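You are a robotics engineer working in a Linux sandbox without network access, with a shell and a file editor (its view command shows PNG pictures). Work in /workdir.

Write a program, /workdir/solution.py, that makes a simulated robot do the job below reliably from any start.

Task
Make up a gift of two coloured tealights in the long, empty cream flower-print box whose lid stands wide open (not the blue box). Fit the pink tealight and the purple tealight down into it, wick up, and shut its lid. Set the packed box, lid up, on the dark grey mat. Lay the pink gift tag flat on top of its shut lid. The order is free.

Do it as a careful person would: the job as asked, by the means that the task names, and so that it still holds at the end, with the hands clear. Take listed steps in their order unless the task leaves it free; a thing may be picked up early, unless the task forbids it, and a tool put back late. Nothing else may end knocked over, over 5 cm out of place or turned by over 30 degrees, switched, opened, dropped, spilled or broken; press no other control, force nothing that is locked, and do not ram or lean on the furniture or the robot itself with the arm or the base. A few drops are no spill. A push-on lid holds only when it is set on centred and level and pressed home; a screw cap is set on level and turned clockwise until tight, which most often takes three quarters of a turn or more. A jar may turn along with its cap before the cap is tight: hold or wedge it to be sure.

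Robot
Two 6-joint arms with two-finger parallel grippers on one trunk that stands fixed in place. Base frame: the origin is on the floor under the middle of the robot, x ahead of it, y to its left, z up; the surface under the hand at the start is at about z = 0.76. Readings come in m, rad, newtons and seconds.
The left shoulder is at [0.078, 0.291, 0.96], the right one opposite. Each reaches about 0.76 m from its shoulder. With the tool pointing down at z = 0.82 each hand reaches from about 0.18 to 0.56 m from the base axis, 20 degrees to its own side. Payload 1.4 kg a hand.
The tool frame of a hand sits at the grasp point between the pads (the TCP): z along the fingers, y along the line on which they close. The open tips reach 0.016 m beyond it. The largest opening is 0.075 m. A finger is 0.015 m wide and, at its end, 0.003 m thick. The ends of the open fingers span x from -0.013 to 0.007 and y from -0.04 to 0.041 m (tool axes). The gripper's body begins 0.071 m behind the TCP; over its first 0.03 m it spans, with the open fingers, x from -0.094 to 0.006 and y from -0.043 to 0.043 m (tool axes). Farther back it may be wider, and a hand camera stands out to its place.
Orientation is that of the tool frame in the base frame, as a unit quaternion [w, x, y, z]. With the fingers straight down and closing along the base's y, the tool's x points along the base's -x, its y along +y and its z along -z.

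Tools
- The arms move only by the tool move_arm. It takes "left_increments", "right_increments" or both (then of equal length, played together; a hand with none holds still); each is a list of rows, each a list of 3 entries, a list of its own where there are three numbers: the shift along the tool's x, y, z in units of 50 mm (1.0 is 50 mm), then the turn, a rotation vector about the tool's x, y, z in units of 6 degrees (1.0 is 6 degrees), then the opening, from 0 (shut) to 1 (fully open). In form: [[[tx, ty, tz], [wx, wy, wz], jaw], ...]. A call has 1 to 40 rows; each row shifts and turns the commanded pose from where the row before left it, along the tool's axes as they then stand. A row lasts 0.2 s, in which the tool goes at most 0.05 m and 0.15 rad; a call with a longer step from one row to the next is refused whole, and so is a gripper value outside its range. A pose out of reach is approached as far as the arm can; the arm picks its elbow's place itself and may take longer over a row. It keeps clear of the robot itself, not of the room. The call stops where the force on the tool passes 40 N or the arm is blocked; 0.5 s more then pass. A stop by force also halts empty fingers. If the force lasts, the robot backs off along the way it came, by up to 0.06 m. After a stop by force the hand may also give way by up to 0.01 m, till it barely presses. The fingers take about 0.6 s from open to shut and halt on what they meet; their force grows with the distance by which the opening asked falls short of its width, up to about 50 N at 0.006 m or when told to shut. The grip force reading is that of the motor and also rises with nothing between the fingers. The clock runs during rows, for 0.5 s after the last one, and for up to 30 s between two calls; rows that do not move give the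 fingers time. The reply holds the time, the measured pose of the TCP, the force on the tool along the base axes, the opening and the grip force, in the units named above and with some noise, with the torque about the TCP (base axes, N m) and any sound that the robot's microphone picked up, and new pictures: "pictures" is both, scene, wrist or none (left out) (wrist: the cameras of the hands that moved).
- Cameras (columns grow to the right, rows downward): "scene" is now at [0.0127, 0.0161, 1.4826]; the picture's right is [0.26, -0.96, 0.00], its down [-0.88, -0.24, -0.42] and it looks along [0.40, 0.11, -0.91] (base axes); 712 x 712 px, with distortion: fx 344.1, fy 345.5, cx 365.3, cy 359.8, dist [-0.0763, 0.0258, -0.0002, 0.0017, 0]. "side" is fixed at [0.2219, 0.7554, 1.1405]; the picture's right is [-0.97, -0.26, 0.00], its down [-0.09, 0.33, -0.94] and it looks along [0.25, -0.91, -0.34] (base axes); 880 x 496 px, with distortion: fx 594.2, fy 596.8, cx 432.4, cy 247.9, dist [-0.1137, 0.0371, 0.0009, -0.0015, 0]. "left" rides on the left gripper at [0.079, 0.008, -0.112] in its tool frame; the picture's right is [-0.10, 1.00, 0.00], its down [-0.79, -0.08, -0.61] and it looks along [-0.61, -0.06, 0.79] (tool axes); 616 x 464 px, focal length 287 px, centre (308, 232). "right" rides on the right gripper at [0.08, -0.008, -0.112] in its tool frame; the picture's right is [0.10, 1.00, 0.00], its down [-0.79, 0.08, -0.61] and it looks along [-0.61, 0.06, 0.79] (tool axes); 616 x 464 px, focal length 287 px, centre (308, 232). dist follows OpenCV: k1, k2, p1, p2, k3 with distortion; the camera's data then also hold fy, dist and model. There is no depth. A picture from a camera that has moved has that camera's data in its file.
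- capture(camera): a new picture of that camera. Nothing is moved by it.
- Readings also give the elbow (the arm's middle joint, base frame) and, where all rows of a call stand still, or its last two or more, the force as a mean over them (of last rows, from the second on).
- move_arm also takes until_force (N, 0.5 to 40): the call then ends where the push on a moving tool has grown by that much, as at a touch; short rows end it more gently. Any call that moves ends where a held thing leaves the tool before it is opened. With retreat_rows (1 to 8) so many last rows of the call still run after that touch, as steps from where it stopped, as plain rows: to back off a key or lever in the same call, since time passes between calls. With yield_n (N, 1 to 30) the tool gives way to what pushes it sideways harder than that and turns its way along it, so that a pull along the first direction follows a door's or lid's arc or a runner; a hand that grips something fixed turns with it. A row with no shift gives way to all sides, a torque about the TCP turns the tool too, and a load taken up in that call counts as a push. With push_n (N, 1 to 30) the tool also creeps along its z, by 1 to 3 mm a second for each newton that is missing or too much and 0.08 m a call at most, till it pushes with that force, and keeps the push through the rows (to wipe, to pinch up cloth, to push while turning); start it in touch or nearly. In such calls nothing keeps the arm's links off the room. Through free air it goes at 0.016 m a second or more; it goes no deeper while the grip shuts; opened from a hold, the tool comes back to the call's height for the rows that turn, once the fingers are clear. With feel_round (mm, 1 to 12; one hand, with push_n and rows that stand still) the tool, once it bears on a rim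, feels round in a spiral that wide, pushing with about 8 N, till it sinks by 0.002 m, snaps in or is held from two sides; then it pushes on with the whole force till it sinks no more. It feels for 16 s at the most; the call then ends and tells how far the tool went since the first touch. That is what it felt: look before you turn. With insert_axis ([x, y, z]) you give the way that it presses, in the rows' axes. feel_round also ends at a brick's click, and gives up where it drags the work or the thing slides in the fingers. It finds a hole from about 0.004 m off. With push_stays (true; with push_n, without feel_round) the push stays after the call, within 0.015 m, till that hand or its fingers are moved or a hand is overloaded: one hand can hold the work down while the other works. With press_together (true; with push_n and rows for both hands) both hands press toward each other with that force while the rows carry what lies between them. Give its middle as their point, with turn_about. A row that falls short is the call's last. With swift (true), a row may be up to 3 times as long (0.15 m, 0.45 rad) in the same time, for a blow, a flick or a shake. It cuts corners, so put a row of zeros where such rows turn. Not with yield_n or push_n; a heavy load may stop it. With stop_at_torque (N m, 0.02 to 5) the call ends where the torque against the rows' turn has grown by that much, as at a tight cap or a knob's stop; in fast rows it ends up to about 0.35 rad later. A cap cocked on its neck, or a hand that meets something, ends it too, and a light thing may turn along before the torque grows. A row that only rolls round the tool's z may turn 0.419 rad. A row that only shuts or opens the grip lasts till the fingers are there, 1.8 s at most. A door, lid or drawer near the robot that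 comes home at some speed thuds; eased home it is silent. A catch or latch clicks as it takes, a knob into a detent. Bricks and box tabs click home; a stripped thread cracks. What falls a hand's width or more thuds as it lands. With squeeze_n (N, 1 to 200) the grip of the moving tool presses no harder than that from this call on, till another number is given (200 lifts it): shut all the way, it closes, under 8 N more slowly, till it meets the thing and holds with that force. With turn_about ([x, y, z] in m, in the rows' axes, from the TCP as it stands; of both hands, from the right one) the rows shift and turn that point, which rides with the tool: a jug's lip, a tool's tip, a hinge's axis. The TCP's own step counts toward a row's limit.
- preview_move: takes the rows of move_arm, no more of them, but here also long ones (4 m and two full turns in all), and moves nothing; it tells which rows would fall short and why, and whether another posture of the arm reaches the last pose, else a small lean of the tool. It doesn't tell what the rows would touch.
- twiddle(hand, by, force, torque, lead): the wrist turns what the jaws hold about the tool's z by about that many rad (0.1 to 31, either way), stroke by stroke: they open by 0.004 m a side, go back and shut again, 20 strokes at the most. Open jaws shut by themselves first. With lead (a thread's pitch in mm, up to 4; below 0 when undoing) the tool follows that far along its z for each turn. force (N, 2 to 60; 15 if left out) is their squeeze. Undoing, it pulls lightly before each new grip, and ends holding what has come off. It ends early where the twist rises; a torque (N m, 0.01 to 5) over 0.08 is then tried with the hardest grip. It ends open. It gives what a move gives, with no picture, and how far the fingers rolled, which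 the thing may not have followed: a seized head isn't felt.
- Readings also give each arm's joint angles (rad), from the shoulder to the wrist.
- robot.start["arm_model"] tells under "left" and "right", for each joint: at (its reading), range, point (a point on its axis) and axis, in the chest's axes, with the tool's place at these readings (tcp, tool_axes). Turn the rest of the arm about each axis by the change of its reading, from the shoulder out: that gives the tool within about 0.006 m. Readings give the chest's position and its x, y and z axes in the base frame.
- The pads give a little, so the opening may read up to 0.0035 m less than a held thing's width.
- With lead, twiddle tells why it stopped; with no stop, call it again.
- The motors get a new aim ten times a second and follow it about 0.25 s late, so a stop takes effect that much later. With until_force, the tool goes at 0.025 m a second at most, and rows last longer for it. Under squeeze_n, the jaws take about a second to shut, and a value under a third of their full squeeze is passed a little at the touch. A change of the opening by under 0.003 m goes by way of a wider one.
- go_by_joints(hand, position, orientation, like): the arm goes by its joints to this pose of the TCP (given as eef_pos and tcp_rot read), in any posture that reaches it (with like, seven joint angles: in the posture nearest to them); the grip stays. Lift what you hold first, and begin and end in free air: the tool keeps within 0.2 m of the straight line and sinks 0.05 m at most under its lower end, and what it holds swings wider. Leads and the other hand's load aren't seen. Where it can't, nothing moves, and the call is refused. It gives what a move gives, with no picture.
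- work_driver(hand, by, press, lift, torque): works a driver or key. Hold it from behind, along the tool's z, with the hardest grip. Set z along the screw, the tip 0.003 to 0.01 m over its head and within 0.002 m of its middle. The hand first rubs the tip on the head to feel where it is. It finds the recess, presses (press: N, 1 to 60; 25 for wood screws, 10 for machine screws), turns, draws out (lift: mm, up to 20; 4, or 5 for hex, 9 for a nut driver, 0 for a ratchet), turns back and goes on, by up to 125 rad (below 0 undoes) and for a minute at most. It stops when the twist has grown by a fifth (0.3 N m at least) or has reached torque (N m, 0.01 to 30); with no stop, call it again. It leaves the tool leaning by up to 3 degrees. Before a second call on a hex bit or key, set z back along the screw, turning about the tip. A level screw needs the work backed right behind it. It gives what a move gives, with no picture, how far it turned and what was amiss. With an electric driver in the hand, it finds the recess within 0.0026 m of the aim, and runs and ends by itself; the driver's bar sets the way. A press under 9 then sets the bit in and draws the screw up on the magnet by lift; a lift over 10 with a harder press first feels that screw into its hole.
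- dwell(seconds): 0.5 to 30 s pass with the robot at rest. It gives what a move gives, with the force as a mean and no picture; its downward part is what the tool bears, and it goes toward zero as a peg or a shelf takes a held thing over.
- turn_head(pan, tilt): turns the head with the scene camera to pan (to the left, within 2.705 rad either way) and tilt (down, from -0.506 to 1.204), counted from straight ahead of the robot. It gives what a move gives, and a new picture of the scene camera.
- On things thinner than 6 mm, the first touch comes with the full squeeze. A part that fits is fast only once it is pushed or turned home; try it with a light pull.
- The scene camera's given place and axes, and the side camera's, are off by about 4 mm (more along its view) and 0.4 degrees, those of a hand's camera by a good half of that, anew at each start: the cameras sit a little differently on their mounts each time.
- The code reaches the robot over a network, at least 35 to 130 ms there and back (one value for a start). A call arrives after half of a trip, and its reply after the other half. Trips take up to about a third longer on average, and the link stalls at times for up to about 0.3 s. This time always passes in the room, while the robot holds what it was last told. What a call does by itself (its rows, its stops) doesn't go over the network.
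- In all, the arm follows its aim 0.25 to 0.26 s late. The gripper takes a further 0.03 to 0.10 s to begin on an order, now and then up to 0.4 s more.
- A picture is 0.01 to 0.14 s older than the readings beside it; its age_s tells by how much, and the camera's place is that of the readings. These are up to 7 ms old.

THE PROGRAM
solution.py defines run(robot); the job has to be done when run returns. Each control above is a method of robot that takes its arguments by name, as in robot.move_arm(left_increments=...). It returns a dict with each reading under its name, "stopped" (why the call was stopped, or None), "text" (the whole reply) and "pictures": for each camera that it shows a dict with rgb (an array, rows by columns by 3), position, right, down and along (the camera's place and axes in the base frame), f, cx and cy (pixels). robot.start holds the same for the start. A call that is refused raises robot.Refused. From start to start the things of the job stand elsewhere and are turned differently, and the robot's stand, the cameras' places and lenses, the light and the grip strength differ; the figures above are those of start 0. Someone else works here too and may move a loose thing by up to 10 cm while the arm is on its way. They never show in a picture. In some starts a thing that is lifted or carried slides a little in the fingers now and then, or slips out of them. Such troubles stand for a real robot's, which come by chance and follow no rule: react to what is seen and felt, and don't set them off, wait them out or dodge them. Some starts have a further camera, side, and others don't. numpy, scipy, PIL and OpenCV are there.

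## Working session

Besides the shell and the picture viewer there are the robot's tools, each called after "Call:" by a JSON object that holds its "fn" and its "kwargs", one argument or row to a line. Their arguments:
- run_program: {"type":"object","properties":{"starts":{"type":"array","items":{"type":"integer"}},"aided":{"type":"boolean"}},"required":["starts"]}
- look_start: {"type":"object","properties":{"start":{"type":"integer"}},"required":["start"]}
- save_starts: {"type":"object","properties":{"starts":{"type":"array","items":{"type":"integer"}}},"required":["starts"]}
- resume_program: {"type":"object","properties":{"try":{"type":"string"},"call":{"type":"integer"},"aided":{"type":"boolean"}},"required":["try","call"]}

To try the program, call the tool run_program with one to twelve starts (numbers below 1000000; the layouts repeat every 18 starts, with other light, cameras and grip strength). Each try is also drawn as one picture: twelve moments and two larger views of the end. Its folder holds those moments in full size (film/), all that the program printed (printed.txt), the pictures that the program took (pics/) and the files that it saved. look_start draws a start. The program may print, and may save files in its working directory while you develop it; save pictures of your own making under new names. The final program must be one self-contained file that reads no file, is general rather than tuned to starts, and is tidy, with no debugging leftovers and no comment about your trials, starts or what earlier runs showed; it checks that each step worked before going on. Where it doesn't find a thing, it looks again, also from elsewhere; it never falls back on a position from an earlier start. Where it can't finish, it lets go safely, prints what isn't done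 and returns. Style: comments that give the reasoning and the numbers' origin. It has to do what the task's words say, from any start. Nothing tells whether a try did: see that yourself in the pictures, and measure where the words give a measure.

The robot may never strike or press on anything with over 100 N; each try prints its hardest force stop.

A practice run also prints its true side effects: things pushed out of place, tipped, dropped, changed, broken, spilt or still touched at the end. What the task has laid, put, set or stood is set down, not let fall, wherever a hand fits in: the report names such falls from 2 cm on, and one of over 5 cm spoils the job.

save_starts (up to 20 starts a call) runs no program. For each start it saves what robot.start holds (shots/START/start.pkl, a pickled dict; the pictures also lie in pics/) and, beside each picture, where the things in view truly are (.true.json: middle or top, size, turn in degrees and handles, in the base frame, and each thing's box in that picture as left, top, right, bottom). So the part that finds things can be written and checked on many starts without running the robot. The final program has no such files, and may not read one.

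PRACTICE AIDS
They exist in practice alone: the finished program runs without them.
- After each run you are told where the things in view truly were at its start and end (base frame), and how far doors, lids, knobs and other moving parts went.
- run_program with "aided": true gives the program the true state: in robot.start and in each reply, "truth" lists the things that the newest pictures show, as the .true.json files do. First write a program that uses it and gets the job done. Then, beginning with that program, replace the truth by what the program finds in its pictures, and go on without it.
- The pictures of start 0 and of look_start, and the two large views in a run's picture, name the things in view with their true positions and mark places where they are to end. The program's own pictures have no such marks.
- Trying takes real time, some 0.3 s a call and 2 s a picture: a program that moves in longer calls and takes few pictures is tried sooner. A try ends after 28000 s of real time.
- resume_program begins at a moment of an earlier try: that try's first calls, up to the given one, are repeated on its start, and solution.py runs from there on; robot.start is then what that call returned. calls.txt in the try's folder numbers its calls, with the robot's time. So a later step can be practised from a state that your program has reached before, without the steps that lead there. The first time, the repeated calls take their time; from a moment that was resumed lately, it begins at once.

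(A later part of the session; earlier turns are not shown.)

```bash
cd /workdir && cat src/a_geometry.py src/c_motion.py
```

```text
"""Make up the gift: box on the mat, two tealights in it, lid shut, tag on top.

The order is free, so the open box goes to the mat first. There the hands can stand nearly
upright for the fine work, and the packed box need not be carried. Only where the mat is too
near the chest is the box packed on the bare desk and then set on the mat.

The arms' readings are some degrees off. One Kalman filter therefore estimates the arms' errors
together with the places of the things, from the things' edges in every picture. Each step looks
first, acts, and is judged by a new picture; what has slipped or was moved is sought again.

Lengths are in metres and angles in radians. A pose is a 4 x 4 matrix.
"""
import contextlib
import copy
import itertools
import math
from collections import namedtuple

import cv2
import numpy as np

DEG = math.pi / 180
X, Y, Z = np.eye(3)

# Heights and sizes of the things, measured on the desk.
TABLE = 0.760
PAD = 0.005                         # the grid pad's thickness
MAT = (0.125, 0.100, 0.009)
TAG = (0.090, 0.050, 0.001)
BOX = (0.162, 0.040, 0.019)
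WALL = 0.001
LID_WIDTH, FLAP = 0.0395, 0.0085    # the tuck flap hangs square from the lid's free edge
HINGE = np.array([0, -0.0195, 0.020])   # box axes: x along it, y to its front, z up from its foot
LID_OPEN, LID_STOP = 122 * DEG, 135 * DEG
SHUT_BOX = (0.162, 0.040, 0.0205)
LIGHT_RADIUS, LIGHT_HEIGHT = 0.018, 0.015
WAX_RADIUS = 0.0175
LIGHTS = ("pink", "purple")
THINGS = ("mat", "box", "tag") + LIGHTS

# The arms, from robot.start["arm_model"], in the form that has a closed inverse.
SIDES = {"left": 1, "right": -1}
SHOULDER_OUT, UPPER_ARM, WRIST_LINK = 0.020, 0.264, 0.074
FOREARM, FOREARM_BEND = math.hypot(0.060, 0.245), math.atan2(0.060, 0.245)
WRIST_TO_TCP = np.array([0.044, 0, 0.1663])
JOINT_LOW = np.array([-2.5, -1.536, 0.035, -1.536, -1.535, -2.059])
JOINT_HIGH = np.array([2.5, 2.059, 3.054, 1.536, 1.535, 2.059])
REACH = 0.72                        # from a shoulder's axis, with the hand leaning as far as it can
TIP = 0.016                         # the fingertips reach this far beyond the TCP
FULL_OPENING = 0.075
# Round one fingertip, in the tool's axes with y counted from the finger's inner face.
FINGER_CORNERS = ((0.0034, 0.0069, 0.002), (0.0054, 0.0027, TIP), (0.0054, 0, TIP), (-0.0054, 0, TIP),
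                  (-0.0107, 0, 0.0105), (-0.0225, 0, -0.004))
CHEST_PLATE = (0.163, 0.42, 0.86)   # its front, half width and top, from the pictures; it hangs low over the desk
# The robot keeps its hand off a chest plate and off the shoulders' posts. These balls (x, y, z in
# the tool's frame, radius) for camera, body and fingers match preview_move to within 0.017 m.
CHEST_FRONT, CHEST_HEIGHT, CHEST_HALF_THICKNESS, POST_RADIUS = 0.138, 0.832, 0.011, 0.031
HAND_BALLS = np.array([(0.09, 0, -0.12, 0.036), (-0.046, 0.017, -0.078, 0.083), (-0.046, -0.017, -0.078, 0.083),
                       (-0.007, 0.033, -0.012, 0.046), (-0.007, -0.033, -0.012, 0.046)])


# ---------------------------------------------------------------------------------------------
# Geometry and kinematics
# ---------------------------------------------------------------------------------------------

def pose(shift=(0, 0, 0), turn=(0, 0, 0)):
    """The pose with this position and this rotation vector."""
    result = np.eye(4)
    result[:3, :3] = cv2.Rodrigues(np.array(turn, float))[0]
    result[:3, 3] = shift
    return result


def inverse(frame):
    result = np.eye(4)
    result[:3, :3] = frame[:3, :3].T
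    result[:3, 3] = -frame[:3, 3] @ frame[:3, :3]
    return result


def apply(frame, points):
    return np.asarray(points, float) @ frame[:3, :3].T + frame[:3, 3]


def shifted(frame, shift):
    """The same axes, moved by a shift in the base frame."""
    result = frame.copy()
    result[:3, 3] += shift
    return result


def turn_of(frame):
    return cv2.Rodrigues(np.ascontiguousarray(frame[:3, :3]))[0].ravel()


def yaw_of(frame):
    return math.atan2(frame[1, 0], frame[0, 0])


def tilt_of(frame):
    return math.acos(min(1.0, max(-1.0, frame[2, 2])))


def distance(a, b):
    """Between two poses, seen from above."""
    return math.hypot(*(a[:2, 3] - b[:2, 3]))


def between(start, end, step):
    """Poses on the straight way to end, at most step apart and turning by at most 3 steps each."""
    shift, turn = end[:3, 3] - start[:3, 3], turn_of(inverse(start) @ end)
    count = math.ceil(max(np.linalg.norm(shift) / step, np.linalg.norm(turn) / (3 * step), 1))
    return [shifted(start @ pose(turn=turn * t), shift * t) for t in np.arange(1, count + 1) / count]


def hand_pose(tip, yaw, lean):
    """The tool with its fingertips' middle at tip.

    At yaw 0 the jaws close along y and the camera is on the side of -x. With a positive lean
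    the fingers point away from the camera's side.
    """
    return pose(tip, Z * yaw) @ pose(turn=Y * (math.pi - lean)) @ pose(-Z * TIP)


def shoulder(side):
    return np.array([0.06, 0.3 * SIDES[side], 0.96])


def forward(side, q):
    """The tool's pose at the joint angles swing, shoulder, elbow, pitch, side tilt and roll."""
    slopes = np.array([q[1], q[1] + q[2] - FOREARM_BEND, q[1] + q[2] + q[3]])
    links = np.array([UPPER_ARM, FOREARM, WRIST_LINK])
    wrist = pose((SHOULDER_OUT + links @ np.sin(slopes), 0, links @ np.cos(slopes)), Y * slopes[2])
    hand = pose(turn=X * q[4]) @ pose(turn=Z * q[5]) @ pose(WRIST_TO_TCP)
    return pose(shoulder(side), Z * q[0]) @ wrist @ hand


def backward(side, tool, reserve=0):
    """The joint angles for a tool pose, and how much farther the arm could stretch.

    Where less than the reserve would be left, the tool stays that much nearer, at the same height.
    """
    wrist = apply(tool, -WRIST_TO_TCP) - shoulder(side)
    swing = math.atan2(wrist[1], wrist[0])
    axes = pose(turn=-Z * swing) @ tool
    slope = math.atan2(axes[0, 2], axes[2, 2]) % (2 * math.pi)
    out = math.hypot(wrist[0], wrist[1]) - SHOULDER_OUT - WRIST_LINK * math.sin(slope)
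    up = wrist[2] - WRIST_LINK * math.cos(slope)
    spare = UPPER_ARM + FOREARM - math.hypot(out, up)
    out = min(out, math.sqrt(max((UPPER_ARM + FOREARM - reserve) ** 2 - up ** 2, 0)))
    cosine = (out ** 2 + up ** 2 - UPPER_ARM ** 2 - FOREARM ** 2) / (2 * UPPER_ARM * FOREARM)
    bend = math.acos(min(1.0, max(-1.0, cosine)))
    lift = math.atan2(out, up) - math.atan2(FOREARM * math.sin(bend),
                                            UPPER_ARM + FOREARM * math.cos(bend))
    elbow = bend + FOREARM_BEND
    q = np.array([swing, lift, elbow, slope - lift - elbow,
                  math.asin(min(1.0, max(-1.0, -axes[1, 2]))), math.atan2(axes[1, 0], axes[1, 1])])
    return q, spare


def body_gap(side, q):
    """How far the hand keeps from the robot's own chest and shoulder."""
    centres = apply(forward(side, q), HAND_BALLS[:, :3])
    plate = np.hypot(np.maximum(centres[:, 0] - CHEST_FRONT, 0),
                     np.maximum(np.abs(centres[:, 2] - CHEST_HEIGHT) - CHEST_HALF_THICKNESS, 0))
    post = np.hypot(*(centres - shoulder(side))[:, :2].T) - POST_RADIUS
    return (np.minimum(plate, post) - HAND_BALLS[:, 3]).min()


def plate_gap(points):
    """How far these points keep from the chest plate, which the robot minds only for its own parts."""
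    x, y, z = np.transpose(points)
    return np.linalg.norm(np.maximum(np.column_stack([x, np.abs(y), z]) - CHEST_PLATE, 0), axis=1).min()


def hand_points(opening):
    """Points on the fingers' edges and under the camera, in the tool's frame.

    A finger is a wedge: its back flares by 0.85 and its thickness by 0.3 of the depth from its tip.
    """
    fingers = [(x, sign * (opening / 2 + y), TIP - depth)
               for depth in np.arange(0, 0.07, 0.004) for sign in (1, -1)
               for x in (0.0054, -0.0054 - 0.85 * depth) for y in (0, 0.0027 + 0.3 * depth)]
    camera = [(x, y, z) for x, z in ((0.06, -0.095), (0.08, -0.11), (0.105, -0.13)) for y in (-0.03, 0, 0.03)]
    return np.array(fingers + camera)


def read_pose(reply, side):
    w, *axis = reply[side + "_tcp_rot"]
    size = np.linalg.norm(axis)
    return pose(reply[side + "_eef_pos"], np.array(axis) * 2 * math.atan2(size, w) / max(size, 1e-9))




# ---------------------------------------------------------------------------------------------
# Moving one arm
# ---------------------------------------------------------------------------------------------

class Setback(Exception):
    """A step did not go as planned. The hands are freed and the desk is looked at afresh."""


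class Slip(Setback):
    """The held thing has left the fingers. That comes by chance, and is no fault of belief or grip."""


class Arm:
    """Drives an arm along joint readings, ahead of its friction."""

    # By how much each joint trails its command, measured by moving it to and fro.
    FRICTION = np.array([0.003, 0.012, 0.009, 0.006, 0.005, 0.005])

    def __init__(self, robot, side):
        self.robot, self.side = robot, side
        self.read(robot.start)
        self.command = self.q
        self.jaw = 1.0
        self.heard = ""
        self.lost = False

    def read(self, reply):
        self.q = backward(self.side, read_pose(reply, self.side))[0]
        self.opening = reply[self.side + "_grip_width"]

    def send(self, rows, aim=None, **options):
        """Friction and sag leave the tool up to 0.01 m from its aim; farther off, it is held up."""
        reply = self.robot.move_arm(**{self.side + "_increments": rows}, **options)
        self.read(reply)
        self.heard += str(reply.get("heard", ""))
        miss = np.eye(4) if aim is None else inverse(aim) @ forward(self.side, self.q)
        if reply["stopped"] or np.linalg.norm(miss[:3, 3]) > 0.022 or np.linalg.norm(turn_of(miss)) > 6 * DEG:
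            self.command = self.q
            self.lost = "left the tool" in str(reply["stopped"])
            if not reply["stopped"]:
                # Going to where it stands resets the command, as a stop does. It is refused
                # only at the arm's limits, where the robot has done that itself.
                with contextlib.suppress(self.robot.Refused):
                    self.robot.go_by_joints(hand=self.side, position=reply[self.side + "_eef_pos"],
                                            orientation=reply[self.side + "_tcp_rot"],
                                            like=reply[self.side + "_joint angles"])
            words = f"the {self.side} arm stopped: {reply['stopped'] or 'it fell short'}"
            raise Slip(words) if self.lost else Setback(words)
        return reply

    def grip(self, opening, **options):
        """Five still rows give the jaws the second that they take under a squeeze."""
        self.jaw = float(min(opening / FULL_OPENING, 1))
        self.send([[[0, 0, 0], [0, 0, 0], self.jaw]] * 5, **options)

    def follow(self, path, pressing=False):
        """Each joint's command leads it by three quarters of its friction, which never overshoots."""
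        limit = 1.2 * self.FRICTION
        lead, stuck = np.clip(self.command - self.q, -limit, limit), self.q
        rows, last = [], forward(self.side, self.command)
        for q in path:
            way = np.sign(q - stuck) * (np.abs(q - stuck) > 0.0025)
            lead = np.where(way, way * np.maximum(0.75 * self.FRICTION, way * lead), lead)
            stuck = np.where(way, q, stuck)
            for tool in between(last, forward(self.side, q + lead), 0.048):
                step, last = inverse(last) @ tool, tool
                rows.append([(step[:3, 3] / 0.05).tolist(), (turn_of(step) / (6 * DEG)).tolist(), self.jaw])
                if len(rows) == 40:
                    self.send(rows, last)
                    rows = []
        if rows:
            self.send(rows, last)
        self.command = path[-1] + lead
        if not pressing:    # in free air, half of what is missing is taken for sag and not for friction
            self.command = self.q + np.clip((self.command - self.q + lead) / 2, -limit, limit)


# ---------------------------------------------------------------------------------------------
# Choosing a hand, a grip and a place
# ---------------------------------------------------------------------------------------------

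# tool: the tool's pose in the thing's frame. The jaws come at opening, hold width and let go
# to release. press is how far the tips are driven on into the desk.
Grip = namedtuple("Grip", "tool opening width release squeeze press cost")
# place: the thing's pose in its parent's frame (None: the base). approach: the shift from there
# to where the hand first stops and looks.
Goal = namedtuple("Goal", "parent place approach cost")

LOOK_HEIGHT = 0.06      # over a grasp, the whole thing shows between and before the fingers
NEAR_HEIGHT = 0.022     # over a grasp or a goal, nothing touches yet
LANDING = 0.034         # tealights at this distance from the box's middle leave room for the fingers
INSERT_TILT = 28 * DEG
DRAW_OPENING = 0.02     # two fingertips so far apart keep a drawn tag from turning


def grips_for(name, lid, slant=0):
    """A lean gives reach; the costs prefer the leans at which the hand is farthest from trouble."""
    if name in LIGHTS:      # at half its height, so that the tips stay off the box's floor
        return [Grip(hand_pose((0.004 * math.tan(lean * DEG), 0, 0.007), 0, lean * DEG),
                     0.054, 2 * LIGHT_RADIUS, 0.0465, 12, 0, ((lean - 15) / 30) ** 2)
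                for lean in range(-5 * round(slant / (5 * DEG)), 41, 5)]
    if name == "tag":       # 1 mm thick: the tips must sweep the desk, nearly flat on it
        return [Grip(hand_pose((x, 0, 0.0054 * math.sin(lean * DEG)), 0, lean * DEG), 0.066, TAG[1], 0.062,
                     10, 0.004, (lean / 10) ** 2 + (x / 0.025) ** 2)
                for x in (-0.018, 0, 0.018) for lean in (0, 5, 10)]
    if not lid:             # low down, unless the tag lies under a finger
        return [Grip(hand_pose((x, 0, z), yaw, lean * DEG), 0.062, BOX[1], 0.056, 10, 0,
                     (x / 0.06) ** 2 + 200 * (z - 0.007))
                for x in (-0.06, 0, 0.06) for z in (0.007, 0.012) for yaw in (0, math.pi) for lean in (0, 15, 30)]
    # The open box is pinched by an end wall, farther from the lid the more the hand leans.
    return [Grip(hand_pose((end * (BOX[0] - WALL) / 2, lean * 0.00016, 0.007), 90 * DEG, lean * DEG),
                 0.021, WALL, 0.018, 20, 0, ((lean - 15) / 25) ** 2)
            for end in (1, -1) for lean in range(5, 36, 5)]


def turns_for(name):
    """The turns about its own upright that leave a thing the same."""
    step = 15 if name in LIGHTS else 180 if name == "tag" else 360
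    return [pose(turn=Z * angle * DEG) for angle in range(0, 360, step)]


def light_goals(landings, rises):
    """A tealight has 1 mm of play a side, less than the arm's error.

    Tilted along the box, its round low edge enters first and centres it between the walls.
    It is let go 3 mm over the floor, or a little higher where the lower finger needs that, and
    settles some 18 mm beyond that edge. Turned by +90 degrees, the hand has its camera behind
    the lid, which then hides the opening.
    """
    return [Goal("box", pose((x - high * 0.018, 0.001, 0.004 + rise), -Y * high * INSERT_TILT)
                 @ pose(X * high * LIGHT_RADIUS, Z * turn * DEG), Z * 0.033,
                 200 * rise + 2 * (turn > 0))
            for x in landings for high in (1, -1) for turn in (90, -90) for rise in rises]


def tag_goals():
    """Best along the lid, with the fingers passing down on both sides of the box; else across it."""
    return [Goal("box", pose((x, 0, HINGE[2]), Z * turn * DEG), Z * 0.02, (x / 0.02) ** 2 + (turn % 180 > 0))
            for x in (-0.015, 0, 0.015) for turn in (0, 90, 180, 270)]


def place_of(world, goal):
    """A goal's place in the base frame, and the shift to its approach."""
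    parent = np.eye(4) if goal.parent is None else world.thing(goal.parent)
    return parent @ goal.place, parent[:3, :3] @ goal.approach


def strain(world, side, *tools):
    """How near these poses come to the arm's limits; infinite where one is too near for corrections."""
    worst = 0
    for tool in tools:
        q, spare = world.readings(side, tool)
        room = min((q - JOINT_LOW).min(), (JOINT_HIGH - q).min())
        gap = body_gap(side, q) if spare > 0.006 and room > 0.06 else 0
        if gap < 0.012:
            return math.inf
        worst = max(worst, 0.008 / spare + 0.06 / room + 0.008 / gap)
    return worst


def best_way(world, side, name, ways, opening):
    """Of the ways (tool, shift to its approach, cost, label) the least cost and its label.

    The fingers had better keep well off whatever else is there. A plan must leave them 1.5 mm,
    of which the real hold may use up 1 mm.
    """
    least_gap = 0.0005 if world.holder[name] else 0.0015
    ranked = [(cost + strain(world, side, tool, shifted(tool, approach)), k)
              for k, (tool, approach, cost, _) in enumerate(ways)]
    best = math.inf, None
    for cost, k in sorted(ranked):
        if cost >= best[0]:
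            break
        gap = world.gap(apply(ways[k][0], hand_points(opening)), skip=name)
        if gap > least_gap and cost + 0.003 / gap < best[0]:
            best = cost + 0.003 / gap, ways[k][3]
    return best


def best_take(world, side, name, grip):
    """The cost, and the tool's pose in the thing's frame. Tips that sweep may touch what it lies on."""
    place = world.thing(name)
    place = shifted(place, Z * grip.press * (1 + 2 * tilt_of(place)))
    return best_way(world, side, name, [(place @ turn @ grip.tool, Z * LOOK_HEIGHT, grip.cost, turn @ grip.tool)
                                        for turn in turns_for(name)], grip.opening)


def best_put(world, side, name, grip, goals):
    """The cost, and the goal. Tips that sweep the desk may also touch what the thing is put on."""
    places = [place_of(world, goal) for goal in goals]
    return best_way(world, side, name, [(shifted(place @ grip.tool, Z * grip.press), approach, goal.cost, goal)
                                        for goal, (place, approach) in zip(goals, places)], grip.release)


def takes_for(world, name):
    """Every (cost, side, grip, tool in the thing's frame) by which a thing can be taken."""
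    options = [(side, grip, best_take(world, side, name, grip))
               for side in SIDES for grip in grips_for(name, world.lid, tilt_of(world.thing(name)))]
    return [(cost, side, grip, tool) for side, grip, (cost, tool) in options if cost < math.inf]


def best_carry(world, name, takes, goals):
    """The least cost of taking a thing and putting it at one of the goals, and that take."""
    best = math.inf, None
    for take in sorted(takes, key=lambda take: take[0]):
        if take[0] < best[0]:
            cost = take[0] + best_put(world, take[1], name, take[2], goals)[0]
            if cost < best[0]:
                best = cost, take
    return best


# Where one fingertip of the wide open hand goes to shut the lid: forward and up from the hinge. It
# comes down behind the lid's stop, follows the lid round at 26 mm and presses 4 mm into its top.
LID_PATH = np.array([(0, -40, 60), (0, -40, 14), (0, -29, 14), (0, -14, 23), (0, 0, 26), (0, 13, 23),
                     (0, 22, 15), (0, 26, 8), (0, 27, 3), (0, 27, -3)]) * 0.001


def best_lid_hand(world):
    """The cost, the side, and the tool's pose in the box's frame with that fingertip at the hinge."""
    box, best = world.thing("box"), (math.inf, None, None)
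    for side, x, yaw, lean in itertools.product(SIDES, (0, -0.03, 0.03), (0, math.pi), (5, 15, 25)):
        tool = hand_pose(HINGE + (x, FULL_OPENING / 2, 0.0054 * math.sin(lean * DEG)), yaw, lean * DEG)
        cost = (strain(world, side, *(box @ shifted(tool, LID_PATH[k]) for k in (0, 1, -1)))
                + (x / 0.05) ** 2 + (lean / 40) ** 2)
        if cost < best[0]:
            best = cost, side, tool
    return best


def best_draw(world):
    """The side, the tool on the tag's middle, and the least shift along the desk after which a grip fits."""
    tag, points = world.thing("tag"), thing_points("tag", 0)
    tools = [hand_pose(tag[:3, 3] + Z * 0.0054 * math.sin(lean * DEG), yaw * DEG, -lean * DEG)
             for yaw in range(-90, 91, 30) for lean in (0, 10, 20)]
    for length, heading in itertools.product((0.03, 0.05, 0.07), (0, 30, -30, 60, -60, 90, -90, 135, -135)):
        shift, future = apply(pose(turn=Z * heading * DEG), X * length), world.fork()
        future.put("tag", shifted(tag, shift), [0] * 7)
        if world.gap(apply(future.thing("tag"), points), skip="tag") > 0.012 and takes_for(future, "tag"):
            ways = [(tool, shift + Z * LOOK_HEIGHT, 0, tool) for tool in tools]
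            _, tool, side = min(((*best_way(world, side, "tag", ways, DRAW_OPENING), side) for side in SIDES),
                                key=lambda option: option[0])
            if tool is not None:
                return side, tool, shift
    raise Setback("no hand reaches the tag")


def desk_goals(name, places):
    return [Goal(None, place @ turn, Z * 0.03, 0) for place in places for turn in turns_for(name)]


def mat_goals(mat):
    """Every heading on the mat's middle, or up to 18 mm farther from the chest if that is near."""
    offsets = (0, 0.009, 0.018) if mat[0, 3] < CHEST_PLATE[0] + 0.11 else (0,)
    return [Goal("mat", inverse(mat) @ pose(mat[:3, 3] + (offset, 0, MAT[2]), Z * heading),
                 (offset, 0, 0.03) @ mat[:3, :3], 50 * offset)
            for offset in offsets for heading in np.arange(0, 360, 15) * DEG]


def box_goals(world, goals, loose):
    """Those of the box's goals where the work that remains can be done, with its cost added.

    A loose thing that no one hand can both take and put needs a stop on the way, which counts
    as much as a very awkward pose. The box must not bar the last way to take a thing.
    """
    free_takes = {name: takes_for(world, name) for name in loose}
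    points, result = thing_points("box", world.lid and LID_STOP), []
    for goal in goals:
        future, place = world.fork(), place_of(world, goal)[0]
        future.forget("mat")
        if min(future.gap(apply(place, points), skip="box"), plate_gap(apply(place, points))) < 0.008:
            continue
        future = world.fork()
        future.put("box", place, [0] * 7)
        cost = goal.cost + (best_lid_hand(future)[0] if world.lid else 0)
        for name in loose:
            if cost < math.inf:
                future.put("box", place, [0] * 7, lid=0 if name == "tag" else world.lid)
                places = tag_goals() if name == "tag" else light_goals((LANDING, -LANDING), [0])
                crowded = distance(world.thing(name), place) < 0.17     # the box may be in the way
                takes = takes_for(future, name) if crowded else free_takes[name]
                direct = best_carry(future, name, takes, places)[0]
                if direct < math.inf or (free_takes[name] and not takes):
                    cost += direct
                else:
                    anyhow = [(4, side, grip, None) for side in SIDES for grip in grips_for(name, 0)[::2]]
                    cost += best_carry(future, name, anyhow, places)[0]
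        if cost < math.inf:
            result.append(goal._replace(cost=cost))
    return result


def viewpoints(world, side, point, height):
    """(joint readings, tool) from which the hand's camera has a point before the fingers."""
    found = []
    for yaw, lean, away in itertools.product(range(-150, 181, 30), (-10, 5, 20, 35), (0.09, 0.13, 0.2)):
        # That ray lies 25 degrees over the camera's axis, clear of the fingers.
        tool = hand_pose(point, yaw * DEG, lean * DEG) @ pose((0.22 * away - 0.052, 0, TIP - away))
        x, _, z = apply(tool, hand_points(FULL_OPENING)).min(axis=0)
        if x > CHEST_PLATE[0] and z > TABLE + height and strain(world, side, tool) < 1:
            found.append((world.readings(side, tool)[0], tool))
    return found
```

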